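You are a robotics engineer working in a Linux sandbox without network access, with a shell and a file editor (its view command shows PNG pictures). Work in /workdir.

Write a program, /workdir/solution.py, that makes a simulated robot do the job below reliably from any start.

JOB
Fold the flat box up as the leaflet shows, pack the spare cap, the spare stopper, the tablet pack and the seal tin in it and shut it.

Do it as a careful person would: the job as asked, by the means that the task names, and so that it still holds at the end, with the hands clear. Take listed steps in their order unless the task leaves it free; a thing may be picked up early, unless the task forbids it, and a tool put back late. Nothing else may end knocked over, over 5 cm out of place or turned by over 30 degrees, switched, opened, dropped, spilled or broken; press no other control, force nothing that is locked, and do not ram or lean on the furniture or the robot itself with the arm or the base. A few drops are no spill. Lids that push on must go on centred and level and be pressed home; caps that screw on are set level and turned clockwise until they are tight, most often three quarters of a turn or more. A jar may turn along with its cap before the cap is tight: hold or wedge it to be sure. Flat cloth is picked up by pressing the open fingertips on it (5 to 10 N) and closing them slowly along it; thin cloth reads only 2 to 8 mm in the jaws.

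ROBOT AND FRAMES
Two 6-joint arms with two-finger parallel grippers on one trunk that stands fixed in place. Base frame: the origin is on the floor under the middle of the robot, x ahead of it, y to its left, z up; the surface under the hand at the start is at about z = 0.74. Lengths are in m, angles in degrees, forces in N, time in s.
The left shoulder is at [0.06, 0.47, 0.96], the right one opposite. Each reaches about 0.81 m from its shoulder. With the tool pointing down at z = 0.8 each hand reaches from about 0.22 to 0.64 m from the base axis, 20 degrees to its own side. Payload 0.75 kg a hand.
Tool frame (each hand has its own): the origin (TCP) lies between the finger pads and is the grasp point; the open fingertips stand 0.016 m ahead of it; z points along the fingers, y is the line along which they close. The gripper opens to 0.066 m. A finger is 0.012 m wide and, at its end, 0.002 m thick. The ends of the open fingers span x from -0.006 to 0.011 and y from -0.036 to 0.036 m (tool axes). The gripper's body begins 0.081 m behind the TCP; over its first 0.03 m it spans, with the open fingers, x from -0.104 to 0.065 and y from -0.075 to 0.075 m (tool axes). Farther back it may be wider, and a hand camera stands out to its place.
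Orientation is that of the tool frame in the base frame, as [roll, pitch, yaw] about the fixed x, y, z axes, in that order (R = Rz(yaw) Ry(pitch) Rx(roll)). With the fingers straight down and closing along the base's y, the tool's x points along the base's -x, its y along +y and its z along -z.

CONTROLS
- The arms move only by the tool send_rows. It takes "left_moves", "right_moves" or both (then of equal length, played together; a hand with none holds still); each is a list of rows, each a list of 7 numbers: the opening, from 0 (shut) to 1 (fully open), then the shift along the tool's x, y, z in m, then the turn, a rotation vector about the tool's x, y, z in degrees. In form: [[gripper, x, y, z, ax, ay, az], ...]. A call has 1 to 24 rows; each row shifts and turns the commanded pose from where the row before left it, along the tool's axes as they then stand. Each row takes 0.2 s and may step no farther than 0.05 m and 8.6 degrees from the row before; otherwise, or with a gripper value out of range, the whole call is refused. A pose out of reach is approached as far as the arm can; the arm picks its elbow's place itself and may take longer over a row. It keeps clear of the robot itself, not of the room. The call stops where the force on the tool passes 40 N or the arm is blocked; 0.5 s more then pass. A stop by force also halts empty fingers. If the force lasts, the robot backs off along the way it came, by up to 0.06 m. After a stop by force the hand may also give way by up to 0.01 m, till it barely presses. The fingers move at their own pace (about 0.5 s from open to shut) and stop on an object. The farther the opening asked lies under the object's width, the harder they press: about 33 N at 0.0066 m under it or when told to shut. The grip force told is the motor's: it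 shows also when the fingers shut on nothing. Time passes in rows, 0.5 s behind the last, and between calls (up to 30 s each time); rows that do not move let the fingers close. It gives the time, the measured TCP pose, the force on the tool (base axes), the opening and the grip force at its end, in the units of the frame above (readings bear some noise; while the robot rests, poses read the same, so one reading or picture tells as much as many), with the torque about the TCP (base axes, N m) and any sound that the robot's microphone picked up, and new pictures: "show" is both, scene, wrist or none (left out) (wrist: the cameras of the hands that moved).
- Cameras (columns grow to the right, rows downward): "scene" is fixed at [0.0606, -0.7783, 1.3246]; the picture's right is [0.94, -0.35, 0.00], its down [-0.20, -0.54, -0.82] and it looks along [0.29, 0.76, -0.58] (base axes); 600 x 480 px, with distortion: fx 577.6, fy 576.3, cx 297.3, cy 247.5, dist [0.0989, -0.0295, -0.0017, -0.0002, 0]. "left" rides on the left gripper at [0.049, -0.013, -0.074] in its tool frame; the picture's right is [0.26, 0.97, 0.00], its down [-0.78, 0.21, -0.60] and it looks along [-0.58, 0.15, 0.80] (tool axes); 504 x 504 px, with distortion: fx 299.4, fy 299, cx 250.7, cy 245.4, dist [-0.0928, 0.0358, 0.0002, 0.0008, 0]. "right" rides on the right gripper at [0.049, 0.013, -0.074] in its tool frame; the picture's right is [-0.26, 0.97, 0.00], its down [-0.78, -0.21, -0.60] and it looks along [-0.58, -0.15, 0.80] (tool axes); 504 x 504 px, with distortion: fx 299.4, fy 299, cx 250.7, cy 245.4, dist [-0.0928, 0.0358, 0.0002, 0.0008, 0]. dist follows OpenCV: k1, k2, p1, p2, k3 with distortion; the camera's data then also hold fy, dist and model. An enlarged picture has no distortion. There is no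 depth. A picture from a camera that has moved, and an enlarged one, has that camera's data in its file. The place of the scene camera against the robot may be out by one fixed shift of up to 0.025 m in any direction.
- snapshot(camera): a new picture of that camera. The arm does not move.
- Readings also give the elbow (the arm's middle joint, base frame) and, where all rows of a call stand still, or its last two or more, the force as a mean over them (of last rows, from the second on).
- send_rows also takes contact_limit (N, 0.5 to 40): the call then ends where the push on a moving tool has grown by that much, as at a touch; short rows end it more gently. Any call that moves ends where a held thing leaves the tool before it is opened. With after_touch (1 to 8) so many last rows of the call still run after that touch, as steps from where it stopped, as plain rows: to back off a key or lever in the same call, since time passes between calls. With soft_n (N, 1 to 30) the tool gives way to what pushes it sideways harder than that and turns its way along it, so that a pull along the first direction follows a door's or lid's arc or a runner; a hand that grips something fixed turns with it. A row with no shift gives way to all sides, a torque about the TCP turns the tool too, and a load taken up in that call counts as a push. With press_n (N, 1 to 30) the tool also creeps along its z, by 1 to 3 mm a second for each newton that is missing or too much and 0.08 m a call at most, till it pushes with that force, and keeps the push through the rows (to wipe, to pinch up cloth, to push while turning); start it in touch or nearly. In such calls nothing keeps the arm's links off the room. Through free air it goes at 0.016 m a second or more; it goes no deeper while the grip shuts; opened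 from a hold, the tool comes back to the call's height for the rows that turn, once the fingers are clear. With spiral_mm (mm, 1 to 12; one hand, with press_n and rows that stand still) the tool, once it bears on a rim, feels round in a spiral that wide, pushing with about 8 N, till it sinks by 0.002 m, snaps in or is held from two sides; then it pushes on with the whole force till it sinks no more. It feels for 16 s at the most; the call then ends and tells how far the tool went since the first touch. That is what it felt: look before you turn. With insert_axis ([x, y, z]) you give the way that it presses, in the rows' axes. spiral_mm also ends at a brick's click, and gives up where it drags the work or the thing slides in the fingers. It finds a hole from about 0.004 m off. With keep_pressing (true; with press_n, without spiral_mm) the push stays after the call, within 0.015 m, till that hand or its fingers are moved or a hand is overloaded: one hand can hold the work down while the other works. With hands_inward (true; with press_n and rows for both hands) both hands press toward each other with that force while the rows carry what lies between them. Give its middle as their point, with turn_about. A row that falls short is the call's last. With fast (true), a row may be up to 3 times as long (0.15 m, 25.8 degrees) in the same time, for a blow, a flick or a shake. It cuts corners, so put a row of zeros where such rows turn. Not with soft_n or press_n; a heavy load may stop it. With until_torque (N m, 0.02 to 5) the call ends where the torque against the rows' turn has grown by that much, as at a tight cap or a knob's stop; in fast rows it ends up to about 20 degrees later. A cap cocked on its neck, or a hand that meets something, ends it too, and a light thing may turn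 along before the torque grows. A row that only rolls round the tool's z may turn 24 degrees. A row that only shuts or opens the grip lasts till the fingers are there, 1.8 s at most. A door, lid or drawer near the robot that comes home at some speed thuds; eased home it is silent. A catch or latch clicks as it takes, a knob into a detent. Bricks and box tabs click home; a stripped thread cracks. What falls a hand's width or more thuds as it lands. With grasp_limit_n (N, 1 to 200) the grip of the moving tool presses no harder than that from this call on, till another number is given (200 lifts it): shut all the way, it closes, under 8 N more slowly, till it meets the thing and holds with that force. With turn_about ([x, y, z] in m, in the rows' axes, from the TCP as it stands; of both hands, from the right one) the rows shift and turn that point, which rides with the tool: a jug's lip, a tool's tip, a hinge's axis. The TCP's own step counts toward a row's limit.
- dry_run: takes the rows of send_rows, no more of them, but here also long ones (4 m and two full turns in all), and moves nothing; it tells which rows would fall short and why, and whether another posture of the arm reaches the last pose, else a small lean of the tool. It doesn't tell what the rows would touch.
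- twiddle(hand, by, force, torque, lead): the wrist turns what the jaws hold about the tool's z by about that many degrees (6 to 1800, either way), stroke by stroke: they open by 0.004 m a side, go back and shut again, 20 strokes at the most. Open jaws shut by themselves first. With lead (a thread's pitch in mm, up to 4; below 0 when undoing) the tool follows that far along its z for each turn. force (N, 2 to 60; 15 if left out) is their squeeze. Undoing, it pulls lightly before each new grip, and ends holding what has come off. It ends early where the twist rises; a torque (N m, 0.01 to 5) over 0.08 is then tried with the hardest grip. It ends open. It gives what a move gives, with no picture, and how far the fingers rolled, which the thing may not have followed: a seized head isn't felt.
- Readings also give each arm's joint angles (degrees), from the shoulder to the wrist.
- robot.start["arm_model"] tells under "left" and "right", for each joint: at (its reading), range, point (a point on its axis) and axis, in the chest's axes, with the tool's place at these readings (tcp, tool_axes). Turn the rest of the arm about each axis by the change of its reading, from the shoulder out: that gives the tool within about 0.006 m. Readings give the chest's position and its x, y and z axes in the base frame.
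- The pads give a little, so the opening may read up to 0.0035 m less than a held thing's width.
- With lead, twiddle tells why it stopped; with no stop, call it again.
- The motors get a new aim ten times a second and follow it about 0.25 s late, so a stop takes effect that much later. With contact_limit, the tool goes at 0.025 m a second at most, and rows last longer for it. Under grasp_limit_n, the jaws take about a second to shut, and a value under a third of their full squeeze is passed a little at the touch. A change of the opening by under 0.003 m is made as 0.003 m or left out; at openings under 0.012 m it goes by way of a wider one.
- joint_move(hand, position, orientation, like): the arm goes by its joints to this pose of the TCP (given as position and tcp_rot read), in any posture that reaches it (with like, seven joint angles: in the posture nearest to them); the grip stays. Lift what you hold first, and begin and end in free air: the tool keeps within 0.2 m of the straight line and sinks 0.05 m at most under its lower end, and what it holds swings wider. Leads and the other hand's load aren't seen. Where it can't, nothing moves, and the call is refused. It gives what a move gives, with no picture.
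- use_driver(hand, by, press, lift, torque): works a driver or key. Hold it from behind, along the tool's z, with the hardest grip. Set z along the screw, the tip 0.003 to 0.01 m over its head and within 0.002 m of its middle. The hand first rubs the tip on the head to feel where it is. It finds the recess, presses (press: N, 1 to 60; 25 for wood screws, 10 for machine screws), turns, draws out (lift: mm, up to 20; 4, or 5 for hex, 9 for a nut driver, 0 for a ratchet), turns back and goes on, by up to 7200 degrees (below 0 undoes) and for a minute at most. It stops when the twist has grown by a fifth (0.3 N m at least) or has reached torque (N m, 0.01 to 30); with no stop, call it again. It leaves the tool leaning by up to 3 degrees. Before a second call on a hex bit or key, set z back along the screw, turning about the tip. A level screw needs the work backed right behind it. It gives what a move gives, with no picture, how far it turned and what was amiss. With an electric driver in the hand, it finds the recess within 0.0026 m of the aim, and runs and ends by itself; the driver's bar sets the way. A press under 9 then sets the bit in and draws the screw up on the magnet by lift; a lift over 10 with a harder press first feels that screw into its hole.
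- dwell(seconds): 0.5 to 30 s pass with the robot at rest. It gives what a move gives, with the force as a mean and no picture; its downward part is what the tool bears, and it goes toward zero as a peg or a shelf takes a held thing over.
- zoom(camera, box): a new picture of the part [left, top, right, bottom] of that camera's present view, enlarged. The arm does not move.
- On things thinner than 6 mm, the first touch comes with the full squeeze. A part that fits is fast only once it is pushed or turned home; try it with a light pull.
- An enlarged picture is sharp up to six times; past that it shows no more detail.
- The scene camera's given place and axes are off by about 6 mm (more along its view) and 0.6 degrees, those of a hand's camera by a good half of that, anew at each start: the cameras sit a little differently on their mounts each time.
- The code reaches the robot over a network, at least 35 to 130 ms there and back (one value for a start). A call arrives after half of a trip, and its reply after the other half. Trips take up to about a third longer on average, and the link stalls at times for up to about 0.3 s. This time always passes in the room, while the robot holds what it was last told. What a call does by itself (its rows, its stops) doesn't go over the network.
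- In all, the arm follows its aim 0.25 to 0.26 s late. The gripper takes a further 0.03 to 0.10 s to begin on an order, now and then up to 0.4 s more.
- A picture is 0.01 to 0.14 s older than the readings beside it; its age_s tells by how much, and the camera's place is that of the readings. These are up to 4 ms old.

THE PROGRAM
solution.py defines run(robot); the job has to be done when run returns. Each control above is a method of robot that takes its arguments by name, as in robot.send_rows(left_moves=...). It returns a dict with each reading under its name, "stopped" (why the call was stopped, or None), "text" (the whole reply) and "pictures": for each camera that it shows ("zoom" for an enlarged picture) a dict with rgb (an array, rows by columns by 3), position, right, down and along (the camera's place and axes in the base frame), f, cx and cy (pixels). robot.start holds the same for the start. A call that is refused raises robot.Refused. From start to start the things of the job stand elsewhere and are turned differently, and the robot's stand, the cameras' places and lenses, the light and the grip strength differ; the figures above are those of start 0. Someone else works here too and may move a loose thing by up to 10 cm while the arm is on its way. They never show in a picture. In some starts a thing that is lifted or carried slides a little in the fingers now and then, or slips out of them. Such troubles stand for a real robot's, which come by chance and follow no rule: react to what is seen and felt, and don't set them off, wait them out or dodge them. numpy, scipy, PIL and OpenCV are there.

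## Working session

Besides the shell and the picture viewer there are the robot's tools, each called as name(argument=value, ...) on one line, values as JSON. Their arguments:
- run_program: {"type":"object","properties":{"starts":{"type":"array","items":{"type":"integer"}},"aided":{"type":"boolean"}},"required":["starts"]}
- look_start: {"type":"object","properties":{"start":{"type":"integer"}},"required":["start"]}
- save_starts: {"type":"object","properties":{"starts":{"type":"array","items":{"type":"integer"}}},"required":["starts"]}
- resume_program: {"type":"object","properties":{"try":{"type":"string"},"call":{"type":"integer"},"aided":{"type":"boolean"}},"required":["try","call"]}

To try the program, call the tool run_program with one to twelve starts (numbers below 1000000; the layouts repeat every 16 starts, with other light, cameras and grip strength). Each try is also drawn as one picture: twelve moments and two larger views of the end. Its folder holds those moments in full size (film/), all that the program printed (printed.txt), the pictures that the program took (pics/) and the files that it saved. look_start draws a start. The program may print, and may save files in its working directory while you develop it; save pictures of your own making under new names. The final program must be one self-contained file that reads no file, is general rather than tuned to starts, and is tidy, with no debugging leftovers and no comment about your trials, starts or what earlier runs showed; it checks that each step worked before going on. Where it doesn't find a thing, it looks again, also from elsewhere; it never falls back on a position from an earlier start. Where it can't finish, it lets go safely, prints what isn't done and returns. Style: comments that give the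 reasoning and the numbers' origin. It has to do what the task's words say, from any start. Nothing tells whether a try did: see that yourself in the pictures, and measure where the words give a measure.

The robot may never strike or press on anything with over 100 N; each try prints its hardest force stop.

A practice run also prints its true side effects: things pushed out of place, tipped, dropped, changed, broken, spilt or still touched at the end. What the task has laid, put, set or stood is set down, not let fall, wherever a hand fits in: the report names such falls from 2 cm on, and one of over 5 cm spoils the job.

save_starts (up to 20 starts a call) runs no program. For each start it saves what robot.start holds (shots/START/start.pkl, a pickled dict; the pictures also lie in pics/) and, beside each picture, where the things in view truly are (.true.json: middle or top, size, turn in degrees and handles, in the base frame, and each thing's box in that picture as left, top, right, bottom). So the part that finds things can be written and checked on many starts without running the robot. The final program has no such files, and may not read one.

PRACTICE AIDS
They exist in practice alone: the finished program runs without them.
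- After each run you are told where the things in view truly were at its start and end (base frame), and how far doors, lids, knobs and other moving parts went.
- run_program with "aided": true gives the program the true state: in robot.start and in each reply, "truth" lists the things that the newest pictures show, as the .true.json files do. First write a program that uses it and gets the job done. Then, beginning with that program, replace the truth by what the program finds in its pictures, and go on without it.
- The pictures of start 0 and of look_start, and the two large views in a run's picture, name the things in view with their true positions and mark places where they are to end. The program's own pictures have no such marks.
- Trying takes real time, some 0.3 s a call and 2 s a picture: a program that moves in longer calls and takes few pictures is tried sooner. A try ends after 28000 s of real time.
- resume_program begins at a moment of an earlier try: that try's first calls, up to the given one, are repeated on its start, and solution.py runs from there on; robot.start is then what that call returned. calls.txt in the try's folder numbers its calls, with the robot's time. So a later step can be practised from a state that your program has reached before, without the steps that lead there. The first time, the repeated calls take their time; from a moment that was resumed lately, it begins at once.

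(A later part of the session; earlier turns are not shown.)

```bash
cd /workdir; ls -la dev runs
```

```text
dev:
total 3528
drwxr-xr-x 2 agent agent    4096 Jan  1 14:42 .
drwxr-xr-x 7 agent agent    4096 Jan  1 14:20 ..
-rw-r--r-- 1 agent agent 2043185 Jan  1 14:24 blank_rect.png
-rw-r--r-- 1 agent agent 1477692 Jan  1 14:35 cal.pkl
-rw-r--r-- 1 agent agent   11603 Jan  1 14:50 core.py
-rw-r--r-- 1 agent agent    1408 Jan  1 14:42 dbg.py
-rw-r--r-- 1 agent agent    2483 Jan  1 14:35 errfit.py
-rw-r--r-- 1 agent agent    2768 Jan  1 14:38 errfit2.py
-rw-r--r-- 1 agent agent    1882 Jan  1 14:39 errfit3.py
-rw-r--r-- 1 agent agent    2237 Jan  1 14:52 exp.py
-rw-r--r-- 1 agent agent    4517 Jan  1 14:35 flat.py
-rw-r--r-- 1 agent agent    1020 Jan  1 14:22 geo0.py
-rw-r--r-- 1 agent agent     677 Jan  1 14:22 kin.py
-rw-r--r-- 1 agent agent    5348 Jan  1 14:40 lib0.py
-rw-r--r-- 1 agent agent       0 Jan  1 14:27 log.txt
-rw-r--r-- 1 agent agent     563 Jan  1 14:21 mont.py
-rw-r--r-- 1 agent agent    1227 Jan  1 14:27 plot.py
-rw-r--r-- 1 agent agent    2394 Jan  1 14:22 poses.pkl
-rw-r--r-- 1 agent agent     862 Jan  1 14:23 rect.py
-rw-r--r-- 1 agent agent    1926 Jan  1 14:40 stiff.py
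-rw-r--r-- 1 agent agent     452 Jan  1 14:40 t1.py

runs:
total 44
drwxr-xr-x 11 agent agent 4096 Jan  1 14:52 .
drwxr-xr-x  7 agent agent 4096 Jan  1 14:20 ..
drwxr-xr-x  4 agent agent 4096 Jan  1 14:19 002_start13
drwxr-xr-x  4 agent agent 4096 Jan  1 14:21 003_start14
drwxr-xr-x  4 agent agent 4096 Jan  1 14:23 004_start4
drwxr-xr-x  4 agent agent 4096 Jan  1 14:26 005_start4
drwxr-xr-x  4 agent agent 4096 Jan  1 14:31 006_start10
drwxr-xr-x  4 agent agent 4096 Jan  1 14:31 006_start4
drwxr-xr-x  4 agent agent 4096 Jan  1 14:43 007_start4
drwxr-xr-x  4 agent agent 4096 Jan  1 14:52 008_start4
drwxr-xr-x  4 agent agent 4096 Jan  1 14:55 009_start4
```

```bash
cd /workdir/dev; cat core.py; cat dbg.py; cat exp.py
```

```text
import cv2
import numpy as np
from scipy.ndimage import gaussian_filter1d, map_coordinates
from scipy.spatial.transform import Rotation

# ----------------------------------------------------------------------------------------------
# Small geometry.  Lengths are in mm throughout, except in the robot's own calls.
# ----------------------------------------------------------------------------------------------
HANDS = ("left", "right")
TABLE = 740.0
UP = np.array([0.0, 0.0, 1.0])
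DOWN = np.diag([-1.0, 1.0, -1.0])
rad, deg = np.radians, np.degrees


def vec(*a):
    return np.array(a, float)


def unit(v):
    v = np.asarray(v, float)
    return v / (np.linalg.norm(v) + 1e-12)


def rot_y(a):
    c, s = np.cos(a), np.sin(a)
    return np.array([[c, 0, s], [0, 1, 0], [-s, 0, c]])


def rot_z(a):
    c, s = np.cos(a), np.sin(a)
    return np.array([[c, -s, 0], [s, c, 0], [0, 0, 1]])


def expm(w):
    return cv2.Rodrigues(np.asarray(w, float))[0]


def logm(R):
    return Rotation.from_matrix(R).as_rotvec()


def tool(z, y):
    """Tool axes with the fingers along z that close as nearly along y as they can."""
    z = unit(z)
    y = unit(y - z * (z @ y))
    return np.column_stack([np.cross(y, z), y, z])


class Trouble(Exception):
    """A step could not be done."""


# ----------------------------------------------------------------------------------------------
# The arms
# ----------------------------------------------------------------------------------------------
# Links as robot.start["arm_model"] gives them with all joints at zero.
TURNS = (rot_z, rot_y, rot_y, rot_z, rot_y, rot_z)
LINKS = np.array([[0, 0, 0], [59.55, 0, 300], [0, 0, 200], [0, 0, 100], [0, 0, 104.7], [0, 0, 95]])
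UPPER, CRANK = np.hypot(59.55, 300), np.arctan2(59.55, 300)
FORE, HAND = 300.0, 199.7
# The joints' ranges less a margin for the lag; the elbow is straight at 11 degrees.
Q_LOW, Q_HIGH = rad([-170, -100, 22, -171, -101, -171]), rad([170, 66, 172, 171, 122, 171])
# Servo gains (N m / rad) and dry friction as a play (degrees) of this kind of arm.
GAIN = vec(55, 265, 227, 10, 37, 10)
PLAY = rad([0.05, 0.78, 0.35, 0.1, 0.15, 0.15])
SAG = rad(0.12)                 # rad per N m of own weight at the shoulder and the elbow
TIP = 16.0                      # fingertips ahead of the TCP
SPAN = 66.0                     # widest opening


def chain(q):
    """Pose of the TCP from the shoulder, and the joints' places and axes."""
    R, p, places, axes = np.eye(3), np.zeros(3), [], []
    for turn, link, a in zip(TURNS, LINKS, q):
        places.append(p)
        axes.append(R[:, 2 if turn is rot_z else 1])
        R = R @ turn(a)
        p = p + R @ link
    return p, R, np.array(places), np.array(axes)


def unchain(p, R, near):
    """Joint angles for a TCP pose from the shoulder, with the wrist's posture nearest to `near`."""
    w = p - HAND * R[:, 2]
    c = (w @ w - UPPER ** 2 - FORE ** 2) / (2 * UPPER * FORE)
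    bend = np.arccos(np.clip(c, -1, 1))
    waist = np.arctan2(w[1], w[0])
    lift = np.arctan2(np.hypot(w[0], w[1]), w[2]) - np.arctan2(FORE * np.sin(bend), UPPER + FORE * np.cos(bend))
    W = (rot_z(waist) @ rot_y(lift + bend)).T @ R
    both = [vec(waist, lift - CRANK, bend + CRANK, np.arctan2(s * W[1, 2], s * W[0, 2]),
                s * np.arccos(np.clip(W[2, 2], -1, 1)), np.arctan2(s * W[2, 1], -s * W[2, 0])) for s in (1, -1)]
    return min(both, key=lambda q: np.abs(q - near).sum())


def within(q):
    return bool((q > Q_LOW).all() and (q < Q_HIGH).all())


def sag(q):
    """How far the arm's own weight (about 0.8, 0.7 and 0.9 kg a link) pulls the joints down."""
    p, R, places, _ = chain(q)
    reach = np.hypot(*np.array([0.68 * places[2], places[3], p - 125 * R[:, 2], places[2]])[:, :2].T) / 1000
    mass = vec(0.8, 0.7, 0.9)
    return SAG * 9.81 * vec(0, mass @ reach[:3], mass[1:] @ (reach[1:3] - reach[3]), 0, 0, 0)


class Pose:
    """Where a hand is to be: a point of the tool (`at`, tool axes) at p, the opening g in mm, and a push in N."""

    def __init__(self, p, R, g, at=(0, 0, TIP), push=(0, 0, 0), lead=1.0):
        self.p, self.R, self.g, self.lead = np.array(p, float), R, float(g), lead
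        self.at, self.push = np.array(at, float), np.array(push, float)

    @property
    def tcp(self):
        return self.p - self.R @ self.at

    def but(self, shift=(0, 0, 0), **changes):
        new = Pose(**{**vars(self), **changes})
        new.p = new.p + shift
        return new

    def toward(self, other, t):
        at = self.at + t * (other.at - self.at)
        return Pose(self.p + t * (other.p - self.p), self.R @ expm(t * logm(self.R.T @ other.R)),
                    self.g + t * (other.g - self.g), at, self.push + t * (other.push - self.push), other.lead)


class Arm:
    """One arm: what its motors read, what it was told, and where its hand truly is."""

    def __init__(self, name, reading):
        self.name = name
        self.side = 1 if name == "left" else -1
        self.shoulder = vec(60, 470 * self.side, 0) + 1000 * np.array(reading["chest position"])
        # Errors that the pictures reveal: 6 joint zeros, the base's shift and tilt, the camera's shift and turn.
        self.errors = np.zeros(17)
        self.q = self.angles(reading)
        self.read(reading)
        # The first command points straight down, at the place that the sagging arm hangs under.
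        self.told = (chain(self.q - sag(self.q))[0], DOWN.copy())
        self.bias, self.slack, self.aim = np.zeros(6), np.zeros(6), self.q.copy()
        self.goal = Pose(*self.true(), SPAN, at=(0, 0, 0))

    def angles(self, reading):
        return rad(np.delete(reading[self.name + "_joint angles"], 2)) * vec(-self.side, 1, 1, -self.side, 1, -self.side)

    def read(self, reading):
        # The pose is read more finely than the joints, so the angles come from it.
        R = Rotation.from_euler("xyz", reading[self.name + "_tcp_rot"], degrees=True).as_matrix()
        rough = self.angles(reading)
        q = unchain(1000 * np.array(reading[self.name + "_position"]) - self.shoulder, R, rough)
        self.q = q if np.abs(q - rough).max() < rad(0.6) else rough
        self.width = 1000 * reading[self.name + "_width"]
        self.force = np.array(reading[self.name + "_contact_force"])

    def true(self, q=None, errors=None):
        """The TCP's true pose for these motor angles."""
        e = self.errors if errors is None else errors
        p, R = chain((self.q if q is None else q) + e[:6])[:2]
        B = expm([e[9], e[10], 0])
        return self.shoulder + e[6:9] + B @ p, B @ R

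    def point(self, at=None):
        p, R = self.true()
        return p + R @ (self.goal.at if at is None else np.asarray(at, float))

    def solve(self, pose, near=None):
        e = self.errors
        B = expm([e[9], e[10], 0])
        near = self.aim if near is None else near
        return unchain(B.T @ (pose.tcp - self.shoulder - e[6:9]), B.T @ pose.R, near + e[:6]) - e[:6]

    def rows(self, q, pose):
        """Rows that bring the motors to q: the command leads by the play, the sag and the wanted push."""
        self.slack = np.clip(self.slack + (q - self.aim) / rad(0.15), -1, 1)
        self.aim = q
        p, R, places, axes = chain(q)
        lever = np.cross(axes, p + R @ pose.at - places) / 1000
        p, R = chain(q + self.bias + PLAY * self.slack * pose.lead - sag(q) + lever @ pose.push / GAIN)[:2]
        p0, R0 = self.told
        self.told = (p, R)
        return p - p0, R0, logm(R0.T @ R)

    def learn(self):
        """In free air, what is left between aim and reading is the command's own offset."""
        self.bias += 0.6 * np.clip(self.aim - self.q, -rad(1.5), rad(1.5)) * (np.abs(self.slack) > 0.9)


class Mover:
    """Plays paths for one or both hands."""

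    def __init__(self, robot):
        self.robot = robot
        self.reading = robot.start
        self.arms = {h: Arm(h, robot.start) for h in HANDS}

    def take(self, reading):
        self.reading = reading
        for arm in self.arms.values():
            arm.read(reading)

    def straight(self, arm, poses, pace):
        """Joint angles along straight lines through the poses, at `pace` mm a row at the most."""
        path, last, q = [], arm.goal, arm.aim
        for pose in poses:
            last = Pose(last.tcp + last.R @ pose.at, last.R, last.g, pose.at, last.push)
            n = max(np.linalg.norm(pose.p - last.p) / pace, deg(np.linalg.norm(logm(last.R.T @ pose.R))) / min(7, pace),
                    np.linalg.norm(pose.push - last.push) / 4, abs(pose.g - last.g) / max(2 * pace, 8), 1)
            n = int(np.ceil(n))
            for i in range(1, n + 1):
                step = last.toward(pose, i / n)
                q = arm.solve(step, q)
                if not within(q):
                    raise Trouble(f"the {arm.name} arm does not reach {step.p.round()}")
                path.append((q, step))
            last = pose
        return path

    def by_joints(self, arm, pose, q=None):
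        """Joint angles on the shortest way in joint space; for free air."""
        q = arm.solve(pose) if q is None else q
        if not within(q):
            raise Trouble(f"the {arm.name} arm does not reach {pose.p.round()}")
        n = int(max(np.linalg.norm(pose.tcp - arm.goal.tcp) / 35, deg(np.abs(q - arm.aim)).max() / 7)) + 1
        return [(arm.aim + (q - arm.aim) * i / n, pose.but(g=arm.goal.g + (pose.g - arm.goal.g) * i / n))
                for i in range(1, n + 1)]

    def play(self, paths, rest=0, **options):
        """Sends the paths, stretched to one length, in as many calls as they need."""
        n = max(len(path) for path in paths.values())
        rows = {h: [] for h in paths}
        for i in range(n + rest):
            steps = {}
            for h, path in paths.items():
                q, pose = path[min((i + 1) * len(path) // n, len(path)) - 1] if (i + 1) * len(path) >= n else (self.arms[h].aim, self.arms[h].goal)
                steps[h] = self.arms[h].rows(q, pose) + (pose.g,)
                self.arms[h].goal = pose
            parts = int(max(max(np.linalg.norm(d) / 48, deg(np.linalg.norm(w)) / 8.4) for d, _, w, _ in steps.values())) + 1
            for h, (d, R, w, g) in steps.items():
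                for k in range(parts):
                    shift = (R @ expm(w * k / parts)).T @ d / parts / 1000
                    rows[h].append([float(x) for x in (np.clip(g / SPAN, 0, 1), *shift, *deg(w / parts))])
        total = len(next(iter(rows.values())))
        for i in range(0, total, 24):
            self.take(self.robot.send_rows(**{h + "_moves": r[i:i + 24] for h, r in rows.items()}, **options))
            if self.reading["stopped"]:
                self.after_stop(paths)
                return False
        return True

    def after_stop(self, hands):
        """A stop drops the rest of the call and leaves the command where the hand is."""
        for h in hands:
            arm = self.arms[h]
            arm.told = chain(arm.q - sag(arm.q))[:2]
            arm.aim, arm.slack, arm.bias = arm.q.copy(), np.zeros(6), np.zeros(6)
            arm.goal = Pose(*arm.true(), arm.goal.g, at=(0, 0, 0))

    def go(self, pace=30, rest=0, free=False, **targets):
        options = {k: targets.pop(k) for k in list(targets) if k not in HANDS}
        paths = {h: self.straight(self.arms[h], t if isinstance(t, list) else [t], pace) for h, t in targets.items()}
        done = self.play(paths, rest, **options)
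        if free and done:
            for h in targets:
                self.arms[h].learn()
        return done

# ---- development only
import pickle
_LOG = []
def log(*a):
    if not _LOG: _LOG.append(open('log.txt', 'w'))
    print(*a, file=_LOG[0], flush=True)
np.set_printoptions(precision=1, suppress=True, linewidth=170)
def truth(r): return {t['name'].replace('flat box ', ''): t for t in r.get('truth', [])}
def angles(r):
    T = truth(r)
    return ' '.join(f"{''.join(w[0] for w in n.split())}={t['now']:.0f}" for n, t in sorted(T.items()) if 'now' in t and abs(t['now']) >= .5) + (f"  box {T['flat box']['centre']} {T['flat box']['yaw']} tilt {T['flat box']['tilt']}" if 'flat box' in T else '')
class Spy:
    def __init__(s, robot): s._r = robot; s.start = robot.start; s.Refused = robot.Refused; s.n = 0; s.rec = []; s.keep('start', {}, robot.start)
    def keep(s, name, kw, r):
        d = {k: v for k, v in r.items() if k not in ('pictures', 'text')}; d['call'] = name; d['n'] = s.n
        d['pics'] = {c: {k: v for k, v in p.items() if k != 'rgb'} for c, p in r.get('pictures', {}).items()}; s.rec.append(d)
    def __getattr__(s, name):
        def f(**kw):
            r = getattr(s._r, name)(**kw); s.n += 1; s.keep(name, kw, r)
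            if r.get('stopped'): log('   STOP', s.n, r['stopped'])
            for k in r:
                if 'sound' in k or 'heard' in k: log('   SOUND', s.n, k, r[k])
            return r
        return f
    def save(s): pickle.dump(s.rec, open('rec.pkl', 'wb'))
CAL={4:{'left':np.r_[rad([0.93,0.64,0.45,-3.39,-0.79,0.79]),1.15,4.14,-.38,rad([-.77,-.47]),[0]*6],'right':np.r_[rad([-0.61,-0.75,-0.37,1.54,0.23,2.65]),.56,1.3,-.22,rad([-.07,1.08]),[0]*6]}}
class Frame:
    def __init__(s,c,yaw): s.c=vec(c[0],c[1],740); s.R=rot_z(rad(yaw))
    def p(s,*v): return s.c+s.R@vec(*v)
    def d(s,*v): return s.R@vec(*v)
    def inv(s,p): return s.R.T@(p-s.c)
def run(robot):
    robot=Spy(robot)
    try: main(robot)
    finally: robot.save()
def main(robot):
    m=Mover(robot);L,R=m.arms['left'],m.arms['right']
    for h in HANDS:
        m.arms[h].errors=CAL[4][h]; m.arms[h].goal=Pose(*m.arms[h].true(),66,at=(0,0,0))
    F=Frame([441,5],7)
    def rep(t,a=L,pic=True):
        log(robot.n,t,'goal',F.inv(a.goal.p),'is',F.inv(a.point()),'F',F.R.T@a.force,angles(robot.snapshot(camera='scene')) if pic else '')
    s,c=np.sin,np.cos
    Rr=tool(F.d(.25,.6,-.75),F.d(-1,.4,0)); Rl=tool(F.d(.25,-.45,-.85),F.d(1,0,.3))
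    A=(5,-33,16)
    lp=lambda u,z,push=(0,0,0),lead=1:Pose(F.p(u,30,z),Rl,66,A,F.d(*push),lead)
    m.go(right=Pose(F.p(0,-40,80),Rr,0),left=lp(-140,80),free=True)
    m.go(right=Pose(F.p(0,-40,20),Rr,0),left=lp(-140,25),free=True)
    m.go(right=Pose(F.p(0,-40,6),Rr,0),pace=5)
    m.go(right=Pose(F.p(0,-40,6),Rr,0,push=(0,0,-24),lead=0),pace=5);rep('hold',R)
    for f in(8,11,14):
        m.go(left=[lp(-140,12),lp(-140,0)],pace=6)
        m.go(left=lp(-137,0,(0,0,-1),0),pace=5);rep('down',L,0)
        m.go(left=lp(-133,0,(f,0,-1),0),pace=3);rep('in')
        for a in(10,20,30,40,50):
            m.go(left=lp(-91.5-41.5*c(rad(a)),1+41*s(rad(a)),(f,0,0)),pace=2);rep(a)
        T=truth(robot.snapshot(camera='scene'))
        if T['right side']['now']>8: break
        m.go(left=[lp(-133,20),lp(-140,20)])
        F=Frame(vec(*T['flat box']['centre'])*1000,T['flat box']['yaw']+180)
    for a,f in((60,6),(70,3),(90,0)):
        m.go(left=lp(-91.5-41*c(rad(a)),1+38*s(rad(a)),(f,0,0)),pace=4,show='wrist');rep(a)
    for a in (110,130,150):
        m.go(left=lp(-135,32),pace=10);rep('released')
        m.go(left=[lp(-91.5,32),lp(-91.5-30*c(rad(a)),1.5+30*s(rad(a)))],pace=6);rep(a)
    m.go(left=lp(-110,70),pace=10);rep('released')
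    robot.dwell(seconds=20);rep('later')
```

View /workdir/start0/pics/000_scene.png

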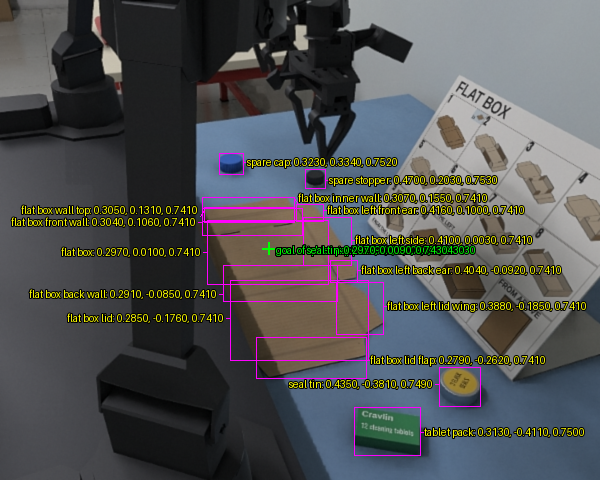

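```bash
cd /workdir; ls runs/009_start4 runs/009_start4/film runs/009_start4/pics | head -60; cat runs/009_start4/log.txt; cat runs/008_start4/log.txt; cat dev/flat.py; ls runs/00[2-5]*/pics | head -80
```

```text
runs/009_start4:
calls.txt
film
film.png
log.txt
pics
printed.txt
rec.pkl
solution.py

runs/009_start4/film:
00_0s.png
01_12s.png
02_18s.png
03_25s.png
04_30s.png
05_38s.png
06_42s.png
07_46s.png
08_54s.png
09_60s.png
10_71s.png
11_92s.png

runs/009_start4/pics:
000_left.json
000_left.png
000_right.json
000_right.png
000_scene.json
000_scene.png
006_scene.json
006_scene.png
010_scene.json
010_scene.png
012_scene.json
012_scene.png
014_scene.json
014_scene.png
016_scene.json
016_scene.png
018_scene.json
018_scene.png
020_scene.json
020_scene.png
021_scene.json
021_scene.png
026_scene.json
026_scene.png
028_scene.json
028_scene.png
030_scene.json
030_scene.png
032_scene.json
032_scene.png
034_scene.json
034_scene.png
036_scene.json
036_scene.png
037_scene.json
4 hold goal [ -0. -40.   6.] is [ -0.1 -40.5   7.6] F [ 4.6  4.2 24.7]   box [0.442, 0.005, 0.741] -173.0 tilt 0
7 down goal [-137.   30.    0.] is [-138.1   30.2    3. ] F [-2.3  6.   4.3] 
8 in goal [-133.   30.    0.] is [-131.7   32.3    2.9] F [-12.5   9.4   4.9]   box [0.443, 0.004, 0.741] -174.0 tilt 0
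10 10 goal [-132.4   30.     8.1] is [-92.4  45.9   8.9] F [ 1.   1.9 -6.2]   box [0.446, 0.002, 0.741] -175.0 tilt 0
12 20 goal [-130.5   30.    15. ] is [-94.7  43.3  16.1] F [-0.4 -2.5 -5.8]   box [0.446, 0.002, 0.741] -175.0 tilt 0
14 30 goal [-127.4   30.    21.5] is [-91.7  42.6  23.6] F [-0.1 -0.7 -7.1]   box [0.446, 0.002, 0.741] -175.0 tilt 0
16 40 goal [-123.3   30.    27.4] is [-87.9  43.2  28.9] F [-0.4  1.  -6.3]   box [0.446, 0.002, 0.741] -175.0 tilt 0
18 50 goal [-118.2   30.    32.4] is [-82.5  43.3  34.1] F [-1.2  0.1 -6.3]   box [0.446, 0.002, 0.741] -175.0 tilt 0
23 down goal [-137.   30.    0.] is [-141.    29.2    2.1] F [-3.   3.9  3.7] 
24 in goal [-133.   30.    0.] is [-116.9   37.5    3.5] F [-11.9   9.2   3.4]   box [0.459, -0.004, 0.741] 178.0 tilt 0
26 10 goal [-132.4   30.     8.1] is [-80.9  52.2  11.4] F [ 0.7  1.4 -6.4]   box [0.46, -0.005, 0.741] 178.0 tilt 0
28 20 goal [-130.5   30.    15. ] is [-83.   49.6  17.8] F [-0.9  0.2 -7.2]   box [0.46, -0.005, 0.741] 178.0 tilt 0
30 30 goal [-127.4   30.    21.5] is [-79.6  49.1  24.6] F [ 0.3  0.3 -6. ]   box [0.46, -0.005, 0.741] 178.0 tilt 0
32 40 goal [-123.3   30.    27.4] is [-74.5  49.8  30.7] F [-0.6  1.6 -6.3]   box [0.46, -0.005, 0.741] 178.0 tilt 0
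34 50 goal [-118.2   30.    32.4] is [-68.5  50.3  36.7] F [ 0.1  0.4 -5.9]   box [0.46, -0.005, 0.741] 178.0 tilt 0
39 down goal [-137.   30.    0.] is [-139.4   30.1    2.2] F [-4.5  5.4  3.9] 
40 in goal [-133.   30.    0.] is [-75.6  62.4   9.3] F [-1.5  5.6  1.4]   box [0.469, -0.01, 0.741] 173.0 tilt 0
42 10 goal [-132.4   30.     8.1] is [-77.1  57.2  16.8] F [-0.4  0.9 -6.5]   box [0.469, -0.01, 0.741] 173.0 tilt 0
44 20 goal [-130.5   30.    15. ] is [-74.9  56.4  23.2] F [ 0.  -1.2 -6.4]   box [0.469, -0.01, 0.741] 173.0 tilt 0
46 30 goal [-127.4   30.    21.5] is [-71.8  57.5  29.4] F [ 0.4 -0.3 -6.5]   box [0.469, -0.01, 0.741] 173.0 tilt 0
48 40 goal [-123.3   30.    27.4] is [-66.8  58.   35.6] F [ 1.6 -1.3 -5.3]   box [0.469, -0.01, 0.741] 173.0 tilt 0
50 50 goal [-118.2   30.    32.4] is [-61.6  59.1  41.4] F [-0.4 -0.4 -6.4]   box [0.469, -0.01, 0.741] 173.0 tilt 0
54 60 goal [-112.    30.    33.9] is [-90.7  42.4  38.3] F [-5.3  6.6  2.7]   box [0.469, -0.009, 0.741] 173.0 tilt 0
56 70 goal [-105.5   30.    36.7] is [-94.   36.6  38.1] F [-6.4  7.2  2.2]   box [0.469, -0.009, 0.741] 173.0 tilt 0
58 90 goal [-91.5  30.   39. ] is [-92.   29.7  38.9] F [-6.2  6.9  1.6]   box [0.469, -0.009, 0.741] 173.0 tilt 0
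60 released goal [-135.   30.   32.] is [-136.5   28.5   31.5] F [ 6.7 -7.2 -5.6]   box [0.469, -0.009, 0.741] 173.0 tilt 0
62 110 goal [-81.2  30.   29.7] is [-83.7  29.1  29.3] F [-7.8  6.5  1.8]   box [0.469, -0.009, 0.741] 173.0 tilt 0
64 released goal [-135.   30.   32.] is [-135.6   29.1   31.7] F [ 7.2 -7.6 -4.5]   box [0.469, -0.009, 0.741] 173.0 tilt 0
66 130 goal [-72.2  30.   24.5] is [-74.1  28.5  24. ] F [-7.3  6.5  1.9]   box [0.469, -0.009, 0.741] 173.0 tilt 0
68 released goal [-135.   30.   32.] is [-135.4   29.7   31.5] F [ 6.8 -7.  -4.8]   box [0.469, -0.009, 0.741] 173.0 tilt 0
70 150 goal [-65.5  30.   16.5] is [-68.2  29.5  16.6] F [-7.5  7.2  2.8]   box [0.469, -0.009, 0.741] 173.0 tilt 0
72 released goal [-110.   30.   70.] is [-110.7   29.4   69.7] F [ 7.  -6.7 -4.9]   box [0.469, -0.009, 0.741] 173.0 tilt 0
74 later goal [-110.   30.   70.] is [-110.7   29.4   69.7] F [ 7.  -6.7 -4.9]   box [0.468, -0.009, 0.741] 173.0 tilt 0
4 hold goal [ -0. -40.   6.] is [ -0.4 -39.7   7.6] F [ 3.8  4.9 23.2]   box [0.442, 0.005, 0.741] -173.0 tilt 0
7 down goal [-137.   30.    0.] is [-138.8   30.6    2.4] F [-2.3  6.9  3.6] 
8 in goal [-133.   30.    0.] is [-132.9   32.5    2.2] F [-10.1   7.6   7.1]   box [0.442, 0.004, 0.741] -173.0 tilt 0
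10 4 goal [-132.9   30.     3.9] is [-132.1   32.9    2.5] F [-7.8  2.6 -3.4] rs=1  box [0.443, 0.004, 0.741] -173.0 tilt 0
12 10 goal [-132.4   30.     8.1] is [-131.7   33.2    3.9] F [-7.3 -0.4 -7.4] rs=2  box [0.443, 0.004, 0.741] -174.0 tilt 0
14 20 goal [-130.5   30.    15. ] is [-130.3   33.5    9.2] F [-6.9 -0.8 -8.6] rs=10  box [0.443, 0.003, 0.741] -174.0 tilt 0
17 40 goal [-122.9   30.    24.5] is [-113.6   33.6   25.1] F [ 0.9 -2.6 -6.3]   box [0.444, 0.003, 0.741] -174.0 tilt 0
19 65 goal [-108.8   30.    33.7] is [-110.9   30.2   32.2] F [-0.3  0.2 -5.8]   box [0.444, 0.003, 0.741] -174.0 tilt 0
21 90 goal [-91.5  30.   37. ] is [-93.1  30.   35.8] F [-4.9  8.6  0.6]   box [0.444, 0.003, 0.741] -174.0 tilt 0
23 released goal [-135.   30.   32.] is [-136.8   28.9   32. ] F [ 3.  -9.2 -5.4]   box [0.444, 0.003, 0.741] -174.0 tilt 0
25 110 goal [-81.2  30.   29.7] is [-83.4  29.7  29.5] F [-4.8  9.1  1.8]   box [0.444, 0.003, 0.741] -174.0 tilt 0
27 released goal [-135.   30.   32.] is [-135.   30.   31.] F [ 3.8 -9.3 -4.5]   box [0.444, 0.003, 0.741] -174.0 tilt 0
29 130 goal [-72.2  30.   24.5] is [-74.3  29.8  24.3] F [-5.4  8.1  1.3]   box [0.444, 0.003, 0.741] -174.0 tilt 0
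31 released goal [-135.   30.   32.] is [-135.4   29.7   31.2] F [ 3.4 -9.6 -6. ]   box [0.444, 0.003, 0.741] -174.0 tilt 0
33 150 goal [-65.5  30.   16.5] is [-68.5  29.   16. ] F [-4.1  7.4  3.5]   box [0.444, 0.003, 0.741] -174.0 tilt 0
35 released goal [-110.   30.   70.] is [-110.    28.7   69.7] F [ 4.6 -7.9 -4.9]   box [0.444, 0.003, 0.741] -174.0 tilt 0
37 later goal [-110.   30.   70.] is [-110.    28.7   69.7] F [ 4.6 -7.9 -4.9]   box [0.443, 0.003, 0.741] -174.0 tilt 0
from lib0 import *
import glob
from scipy.ndimage import map_coordinates
HALF=[(0,165.2),(33,165.2),(34,168.4),(65,168.4),(66,165.2),(85,165.2),(87.7,117.5),(92,117.5),None,(93.6,120),(93.6,126.5),(121,126.5),(131,107),(131,71.5),(133,71.5),(133,-71.5),(131.3,-71.5),(131.3,-101.5),(121.3,-121),(95,-121),None,(99,-128.5),(106,-136),(112.5,-146),(121.2,-161.5),(121.2,-234.8),(88,-248),(87.5,-255.5),(82,-255.5),(70,-289),(0,-289)]
def samples(step=4):
    P=[];N=[];I=[]
    for sg in(1,-1):
        for i,(a,b) in enumerate(zip(HALF,HALF[1:])):
            if a is None or b is None: continue
            a=np.array(a,float);b=np.array(b,float);L=np.linalg.norm(b-a)
            if L<8: continue
            d=(b-a)/L
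            for t in np.arange(3,L-2.9,step): P.append((a+d*t)*[sg,1]);N.append(np.array([-d[1],d[0]])*[sg,1]);I.append(i)
    P=np.array(P);N=np.array(N)
    return np.c_[P,np.full(len(P),3)]/1000,np.c_[N,np.zeros(len(P))],np.array(I)
SP,SN,SI=samples()
def moved(c,x):
    R=Rot.from_rotvec(x[3:]).as_matrix(); d=dict(c); d['position']=np.array(c['position'])+x[:3]
    for k in('right','down','along'): d[k]=R@np.array(c[k])
    return d
def cardness(im):
    from scipy.ndimage import gaussian_filter1d
    a=np.log((im[...,0]+1)/(im[...,2]+1)); h=gaussian_filter1d(np.histogram(a[im.mean(2)>55],np.arange(-.6,.8,.01))[0].astype(float),2)
    return (a-(-.595+.01*(h[:55]+h[83:138]).argmax()))/.83
def fitcam(c,rgb,F,ranges=(80,60,45,45,30,20,12,8,5,4,4)):
    im=cv2.GaussianBlur(rgb.astype('f4'),(0,0),.8); G=im[...,0]-.5*im[...,2]; hue=cardness(im)
    P=F.c+SP@F.R.T;N=SN@F.R.T; x=np.zeros(6); H,W=G.shape
    for rg in ranges:
        cc=moved(c,x); u=project(cc,P); X=(P-cc['position'])@np.array([cc['right'],cc['down'],cc['along']]).T
        t=project(cc,P+.001*np.cross(N,[0,0,1]))-u; n=np.c_[t[:,1],-t[:,0]]; n/=np.linalg.norm(n,axis=1)[:,None]
        n*=np.sign(((project(cc,P+.001*N)-u)*n).sum(1))[:,None]
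        ok=(X[:,2]>.02)&(np.hypot(X[:,0],X[:,1])<1.3*X[:,2])&(u[:,0]>8)&(u[:,0]<W-8)&(u[:,1]>8)&(u[:,1]<H-8)
        s=np.arange(-rg,rg+.01,.5); 
        def prof(A,o): 
            Q=u[:,None]+n[:,None]*(s+o)[None,:,None]; return map_coordinates(A,[Q[...,1],Q[...,0]],order=1,mode='nearest')
        w=np.clip(c['f']*.003/np.maximum(X[:,2],.02),2,12)
        g=prof(G,-.7)-prof(G,.7)
        Q=u[:,None]+n[:,None]*(s[None,:]+w[:,None]+2)[...,None]; ho=map_coordinates(hue,[Q[...,1],Q[...,0]],order=1,mode='nearest')
        g=g*((prof(hue,-3)>.75)&(ho<.22))
        k=(g*(1-.3*np.abs(s)/rg)).argmax(1); i=np.arange(len(k)); ok&=(g[i,k]>6)&(k>0)&(k<len(s)-1); k=np.clip(k,1,len(s)-2)
        a,b_,c_=g[i,k-1],g[i,k],g[i,k+1]; r=s[k]+.25*np.clip((a-c_)/(a-2*b_+c_-1e-6),-1,1)
        if ok.sum()<20: return None
        J=np.stack([((project(moved(c,x+e*1e-5),P)-u)*n).sum(1)/1e-5 for e in np.eye(6)],1)[ok]; r=r[ok]
        pr=1/np.array([.01]*3+[.06]*3)**2; dx=np.zeros(6)
        for it in range(8):
            e=r-J@dx; sc=max(rg/8,.5); w=1/(1+(e/sc)**2)/sc**2
            A=J.T@(J*w[:,None])+np.diag(pr); dx=np.linalg.solve(A,J.T@(w*r)-pr*x)
        x=x+dx
    return dict(x=x,cam=moved(c,x),A=A,n=int(ok.sum()),res=np.median(np.abs(e)),e=e,idx=np.where(ok)[0],nn=n[ok],depth=X[ok,2],inl=(np.abs(e)<1.5).mean())
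def load(run):
    rec=pickle.load(open(f'../runs/{run}/rec.pkl','rb')); files={}
    for f in sorted(glob.glob(f'../runs/{run}/pics/*.png')): files.setdefault(f.split('_')[-1][:-4],[]).append(f)
    for r in rec:
        for c in r['pics']: r['pics'][c]['file']=files[c].pop(0)
    return rec
def rgb(c): return cv2.imread(c['file'])[...,::-1]
if __name__=='__main__':
    poses=pickle.load(open('poses.pkl','rb')); out=[]
    for run,st in(('006_start4',4),('006_start10',10)):
        c,U,V=poses[st];F=Frame(c,np.degrees(np.arctan2(U[1],U[0])))
        for i,r in enumerate(load(run)):
            if i==0: continue
            for h,c in r['pics'].items():
                f=fitcam(c,rgb(c),F)
                if f: 
                    f.update(h=h,r=r,run=run,c=c,F=F); out.append(f)
                    R=rpy(r[h+'_tcp_rot']); tp=np.array(r[h+'_position'])+R[:,2]*.016; dR=Rot.from_rotvec(f['x'][3:]).as_matrix()
                    d=f['cam']['position']+dR@(tp-c['position'])-tp
                    if len(out)%1000==0 or f['inl']<.85: print(run[-2:],h[0],f['n'],round(f['res'],2),round(f['inl'],2),'tip',(d*1000).round(1),'rot',np.degrees(f['x'][3:]).round(1),'tool',np.degrees(R.T@f['x'][3:]).round(1))
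    pickle.dump(out,open('cal.pkl','wb'))
runs/002_start13/pics:
000_left.json
000_left.png
000_right.json
000_right.png
000_scene.json
000_scene.png
001_zoom.json
001_zoom.png
002_zoom.json
002_zoom.png
003_zoom.json
003_zoom.png
004_zoom.json
004_zoom.png
005_zoom.json
005_zoom.png
006_zoom.json
006_zoom.png

runs/003_start14/pics:
000_left.json
000_left.png
000_right.json
000_right.png
000_scene.json
000_scene.png
004_left.json
004_left.png
004_right.json
004_right.png
004_scene.json
004_scene.png
005_right.json
005_right.png
005_scene.json
005_scene.png
006_right.json
006_right.png
006_scene.json
006_scene.png
049_scene.json
049_scene.png

runs/004_start4/pics:
000_left.json
000_left.png
000_right.json
000_right.png
000_scene.json
000_scene.png
002_zoom.json
002_zoom.png
003_zoom.json
003_zoom.png
004_zoom.json
004_zoom.png
005_zoom.json
005_zoom.png
006_zoom.json
006_zoom.png
007_zoom.json
007_zoom.png
010_zoom.json
010_zoom.png
012_zoom.json
012_zoom.png
014_zoom.json
014_zoom.png
017_zoom.json
017_zoom.png
019_zoom.json
019_zoom.png
021_zoom.json
021_zoom.png
023_right.json
023_right.png
026_right.json
026_right.png
028_right.json
```

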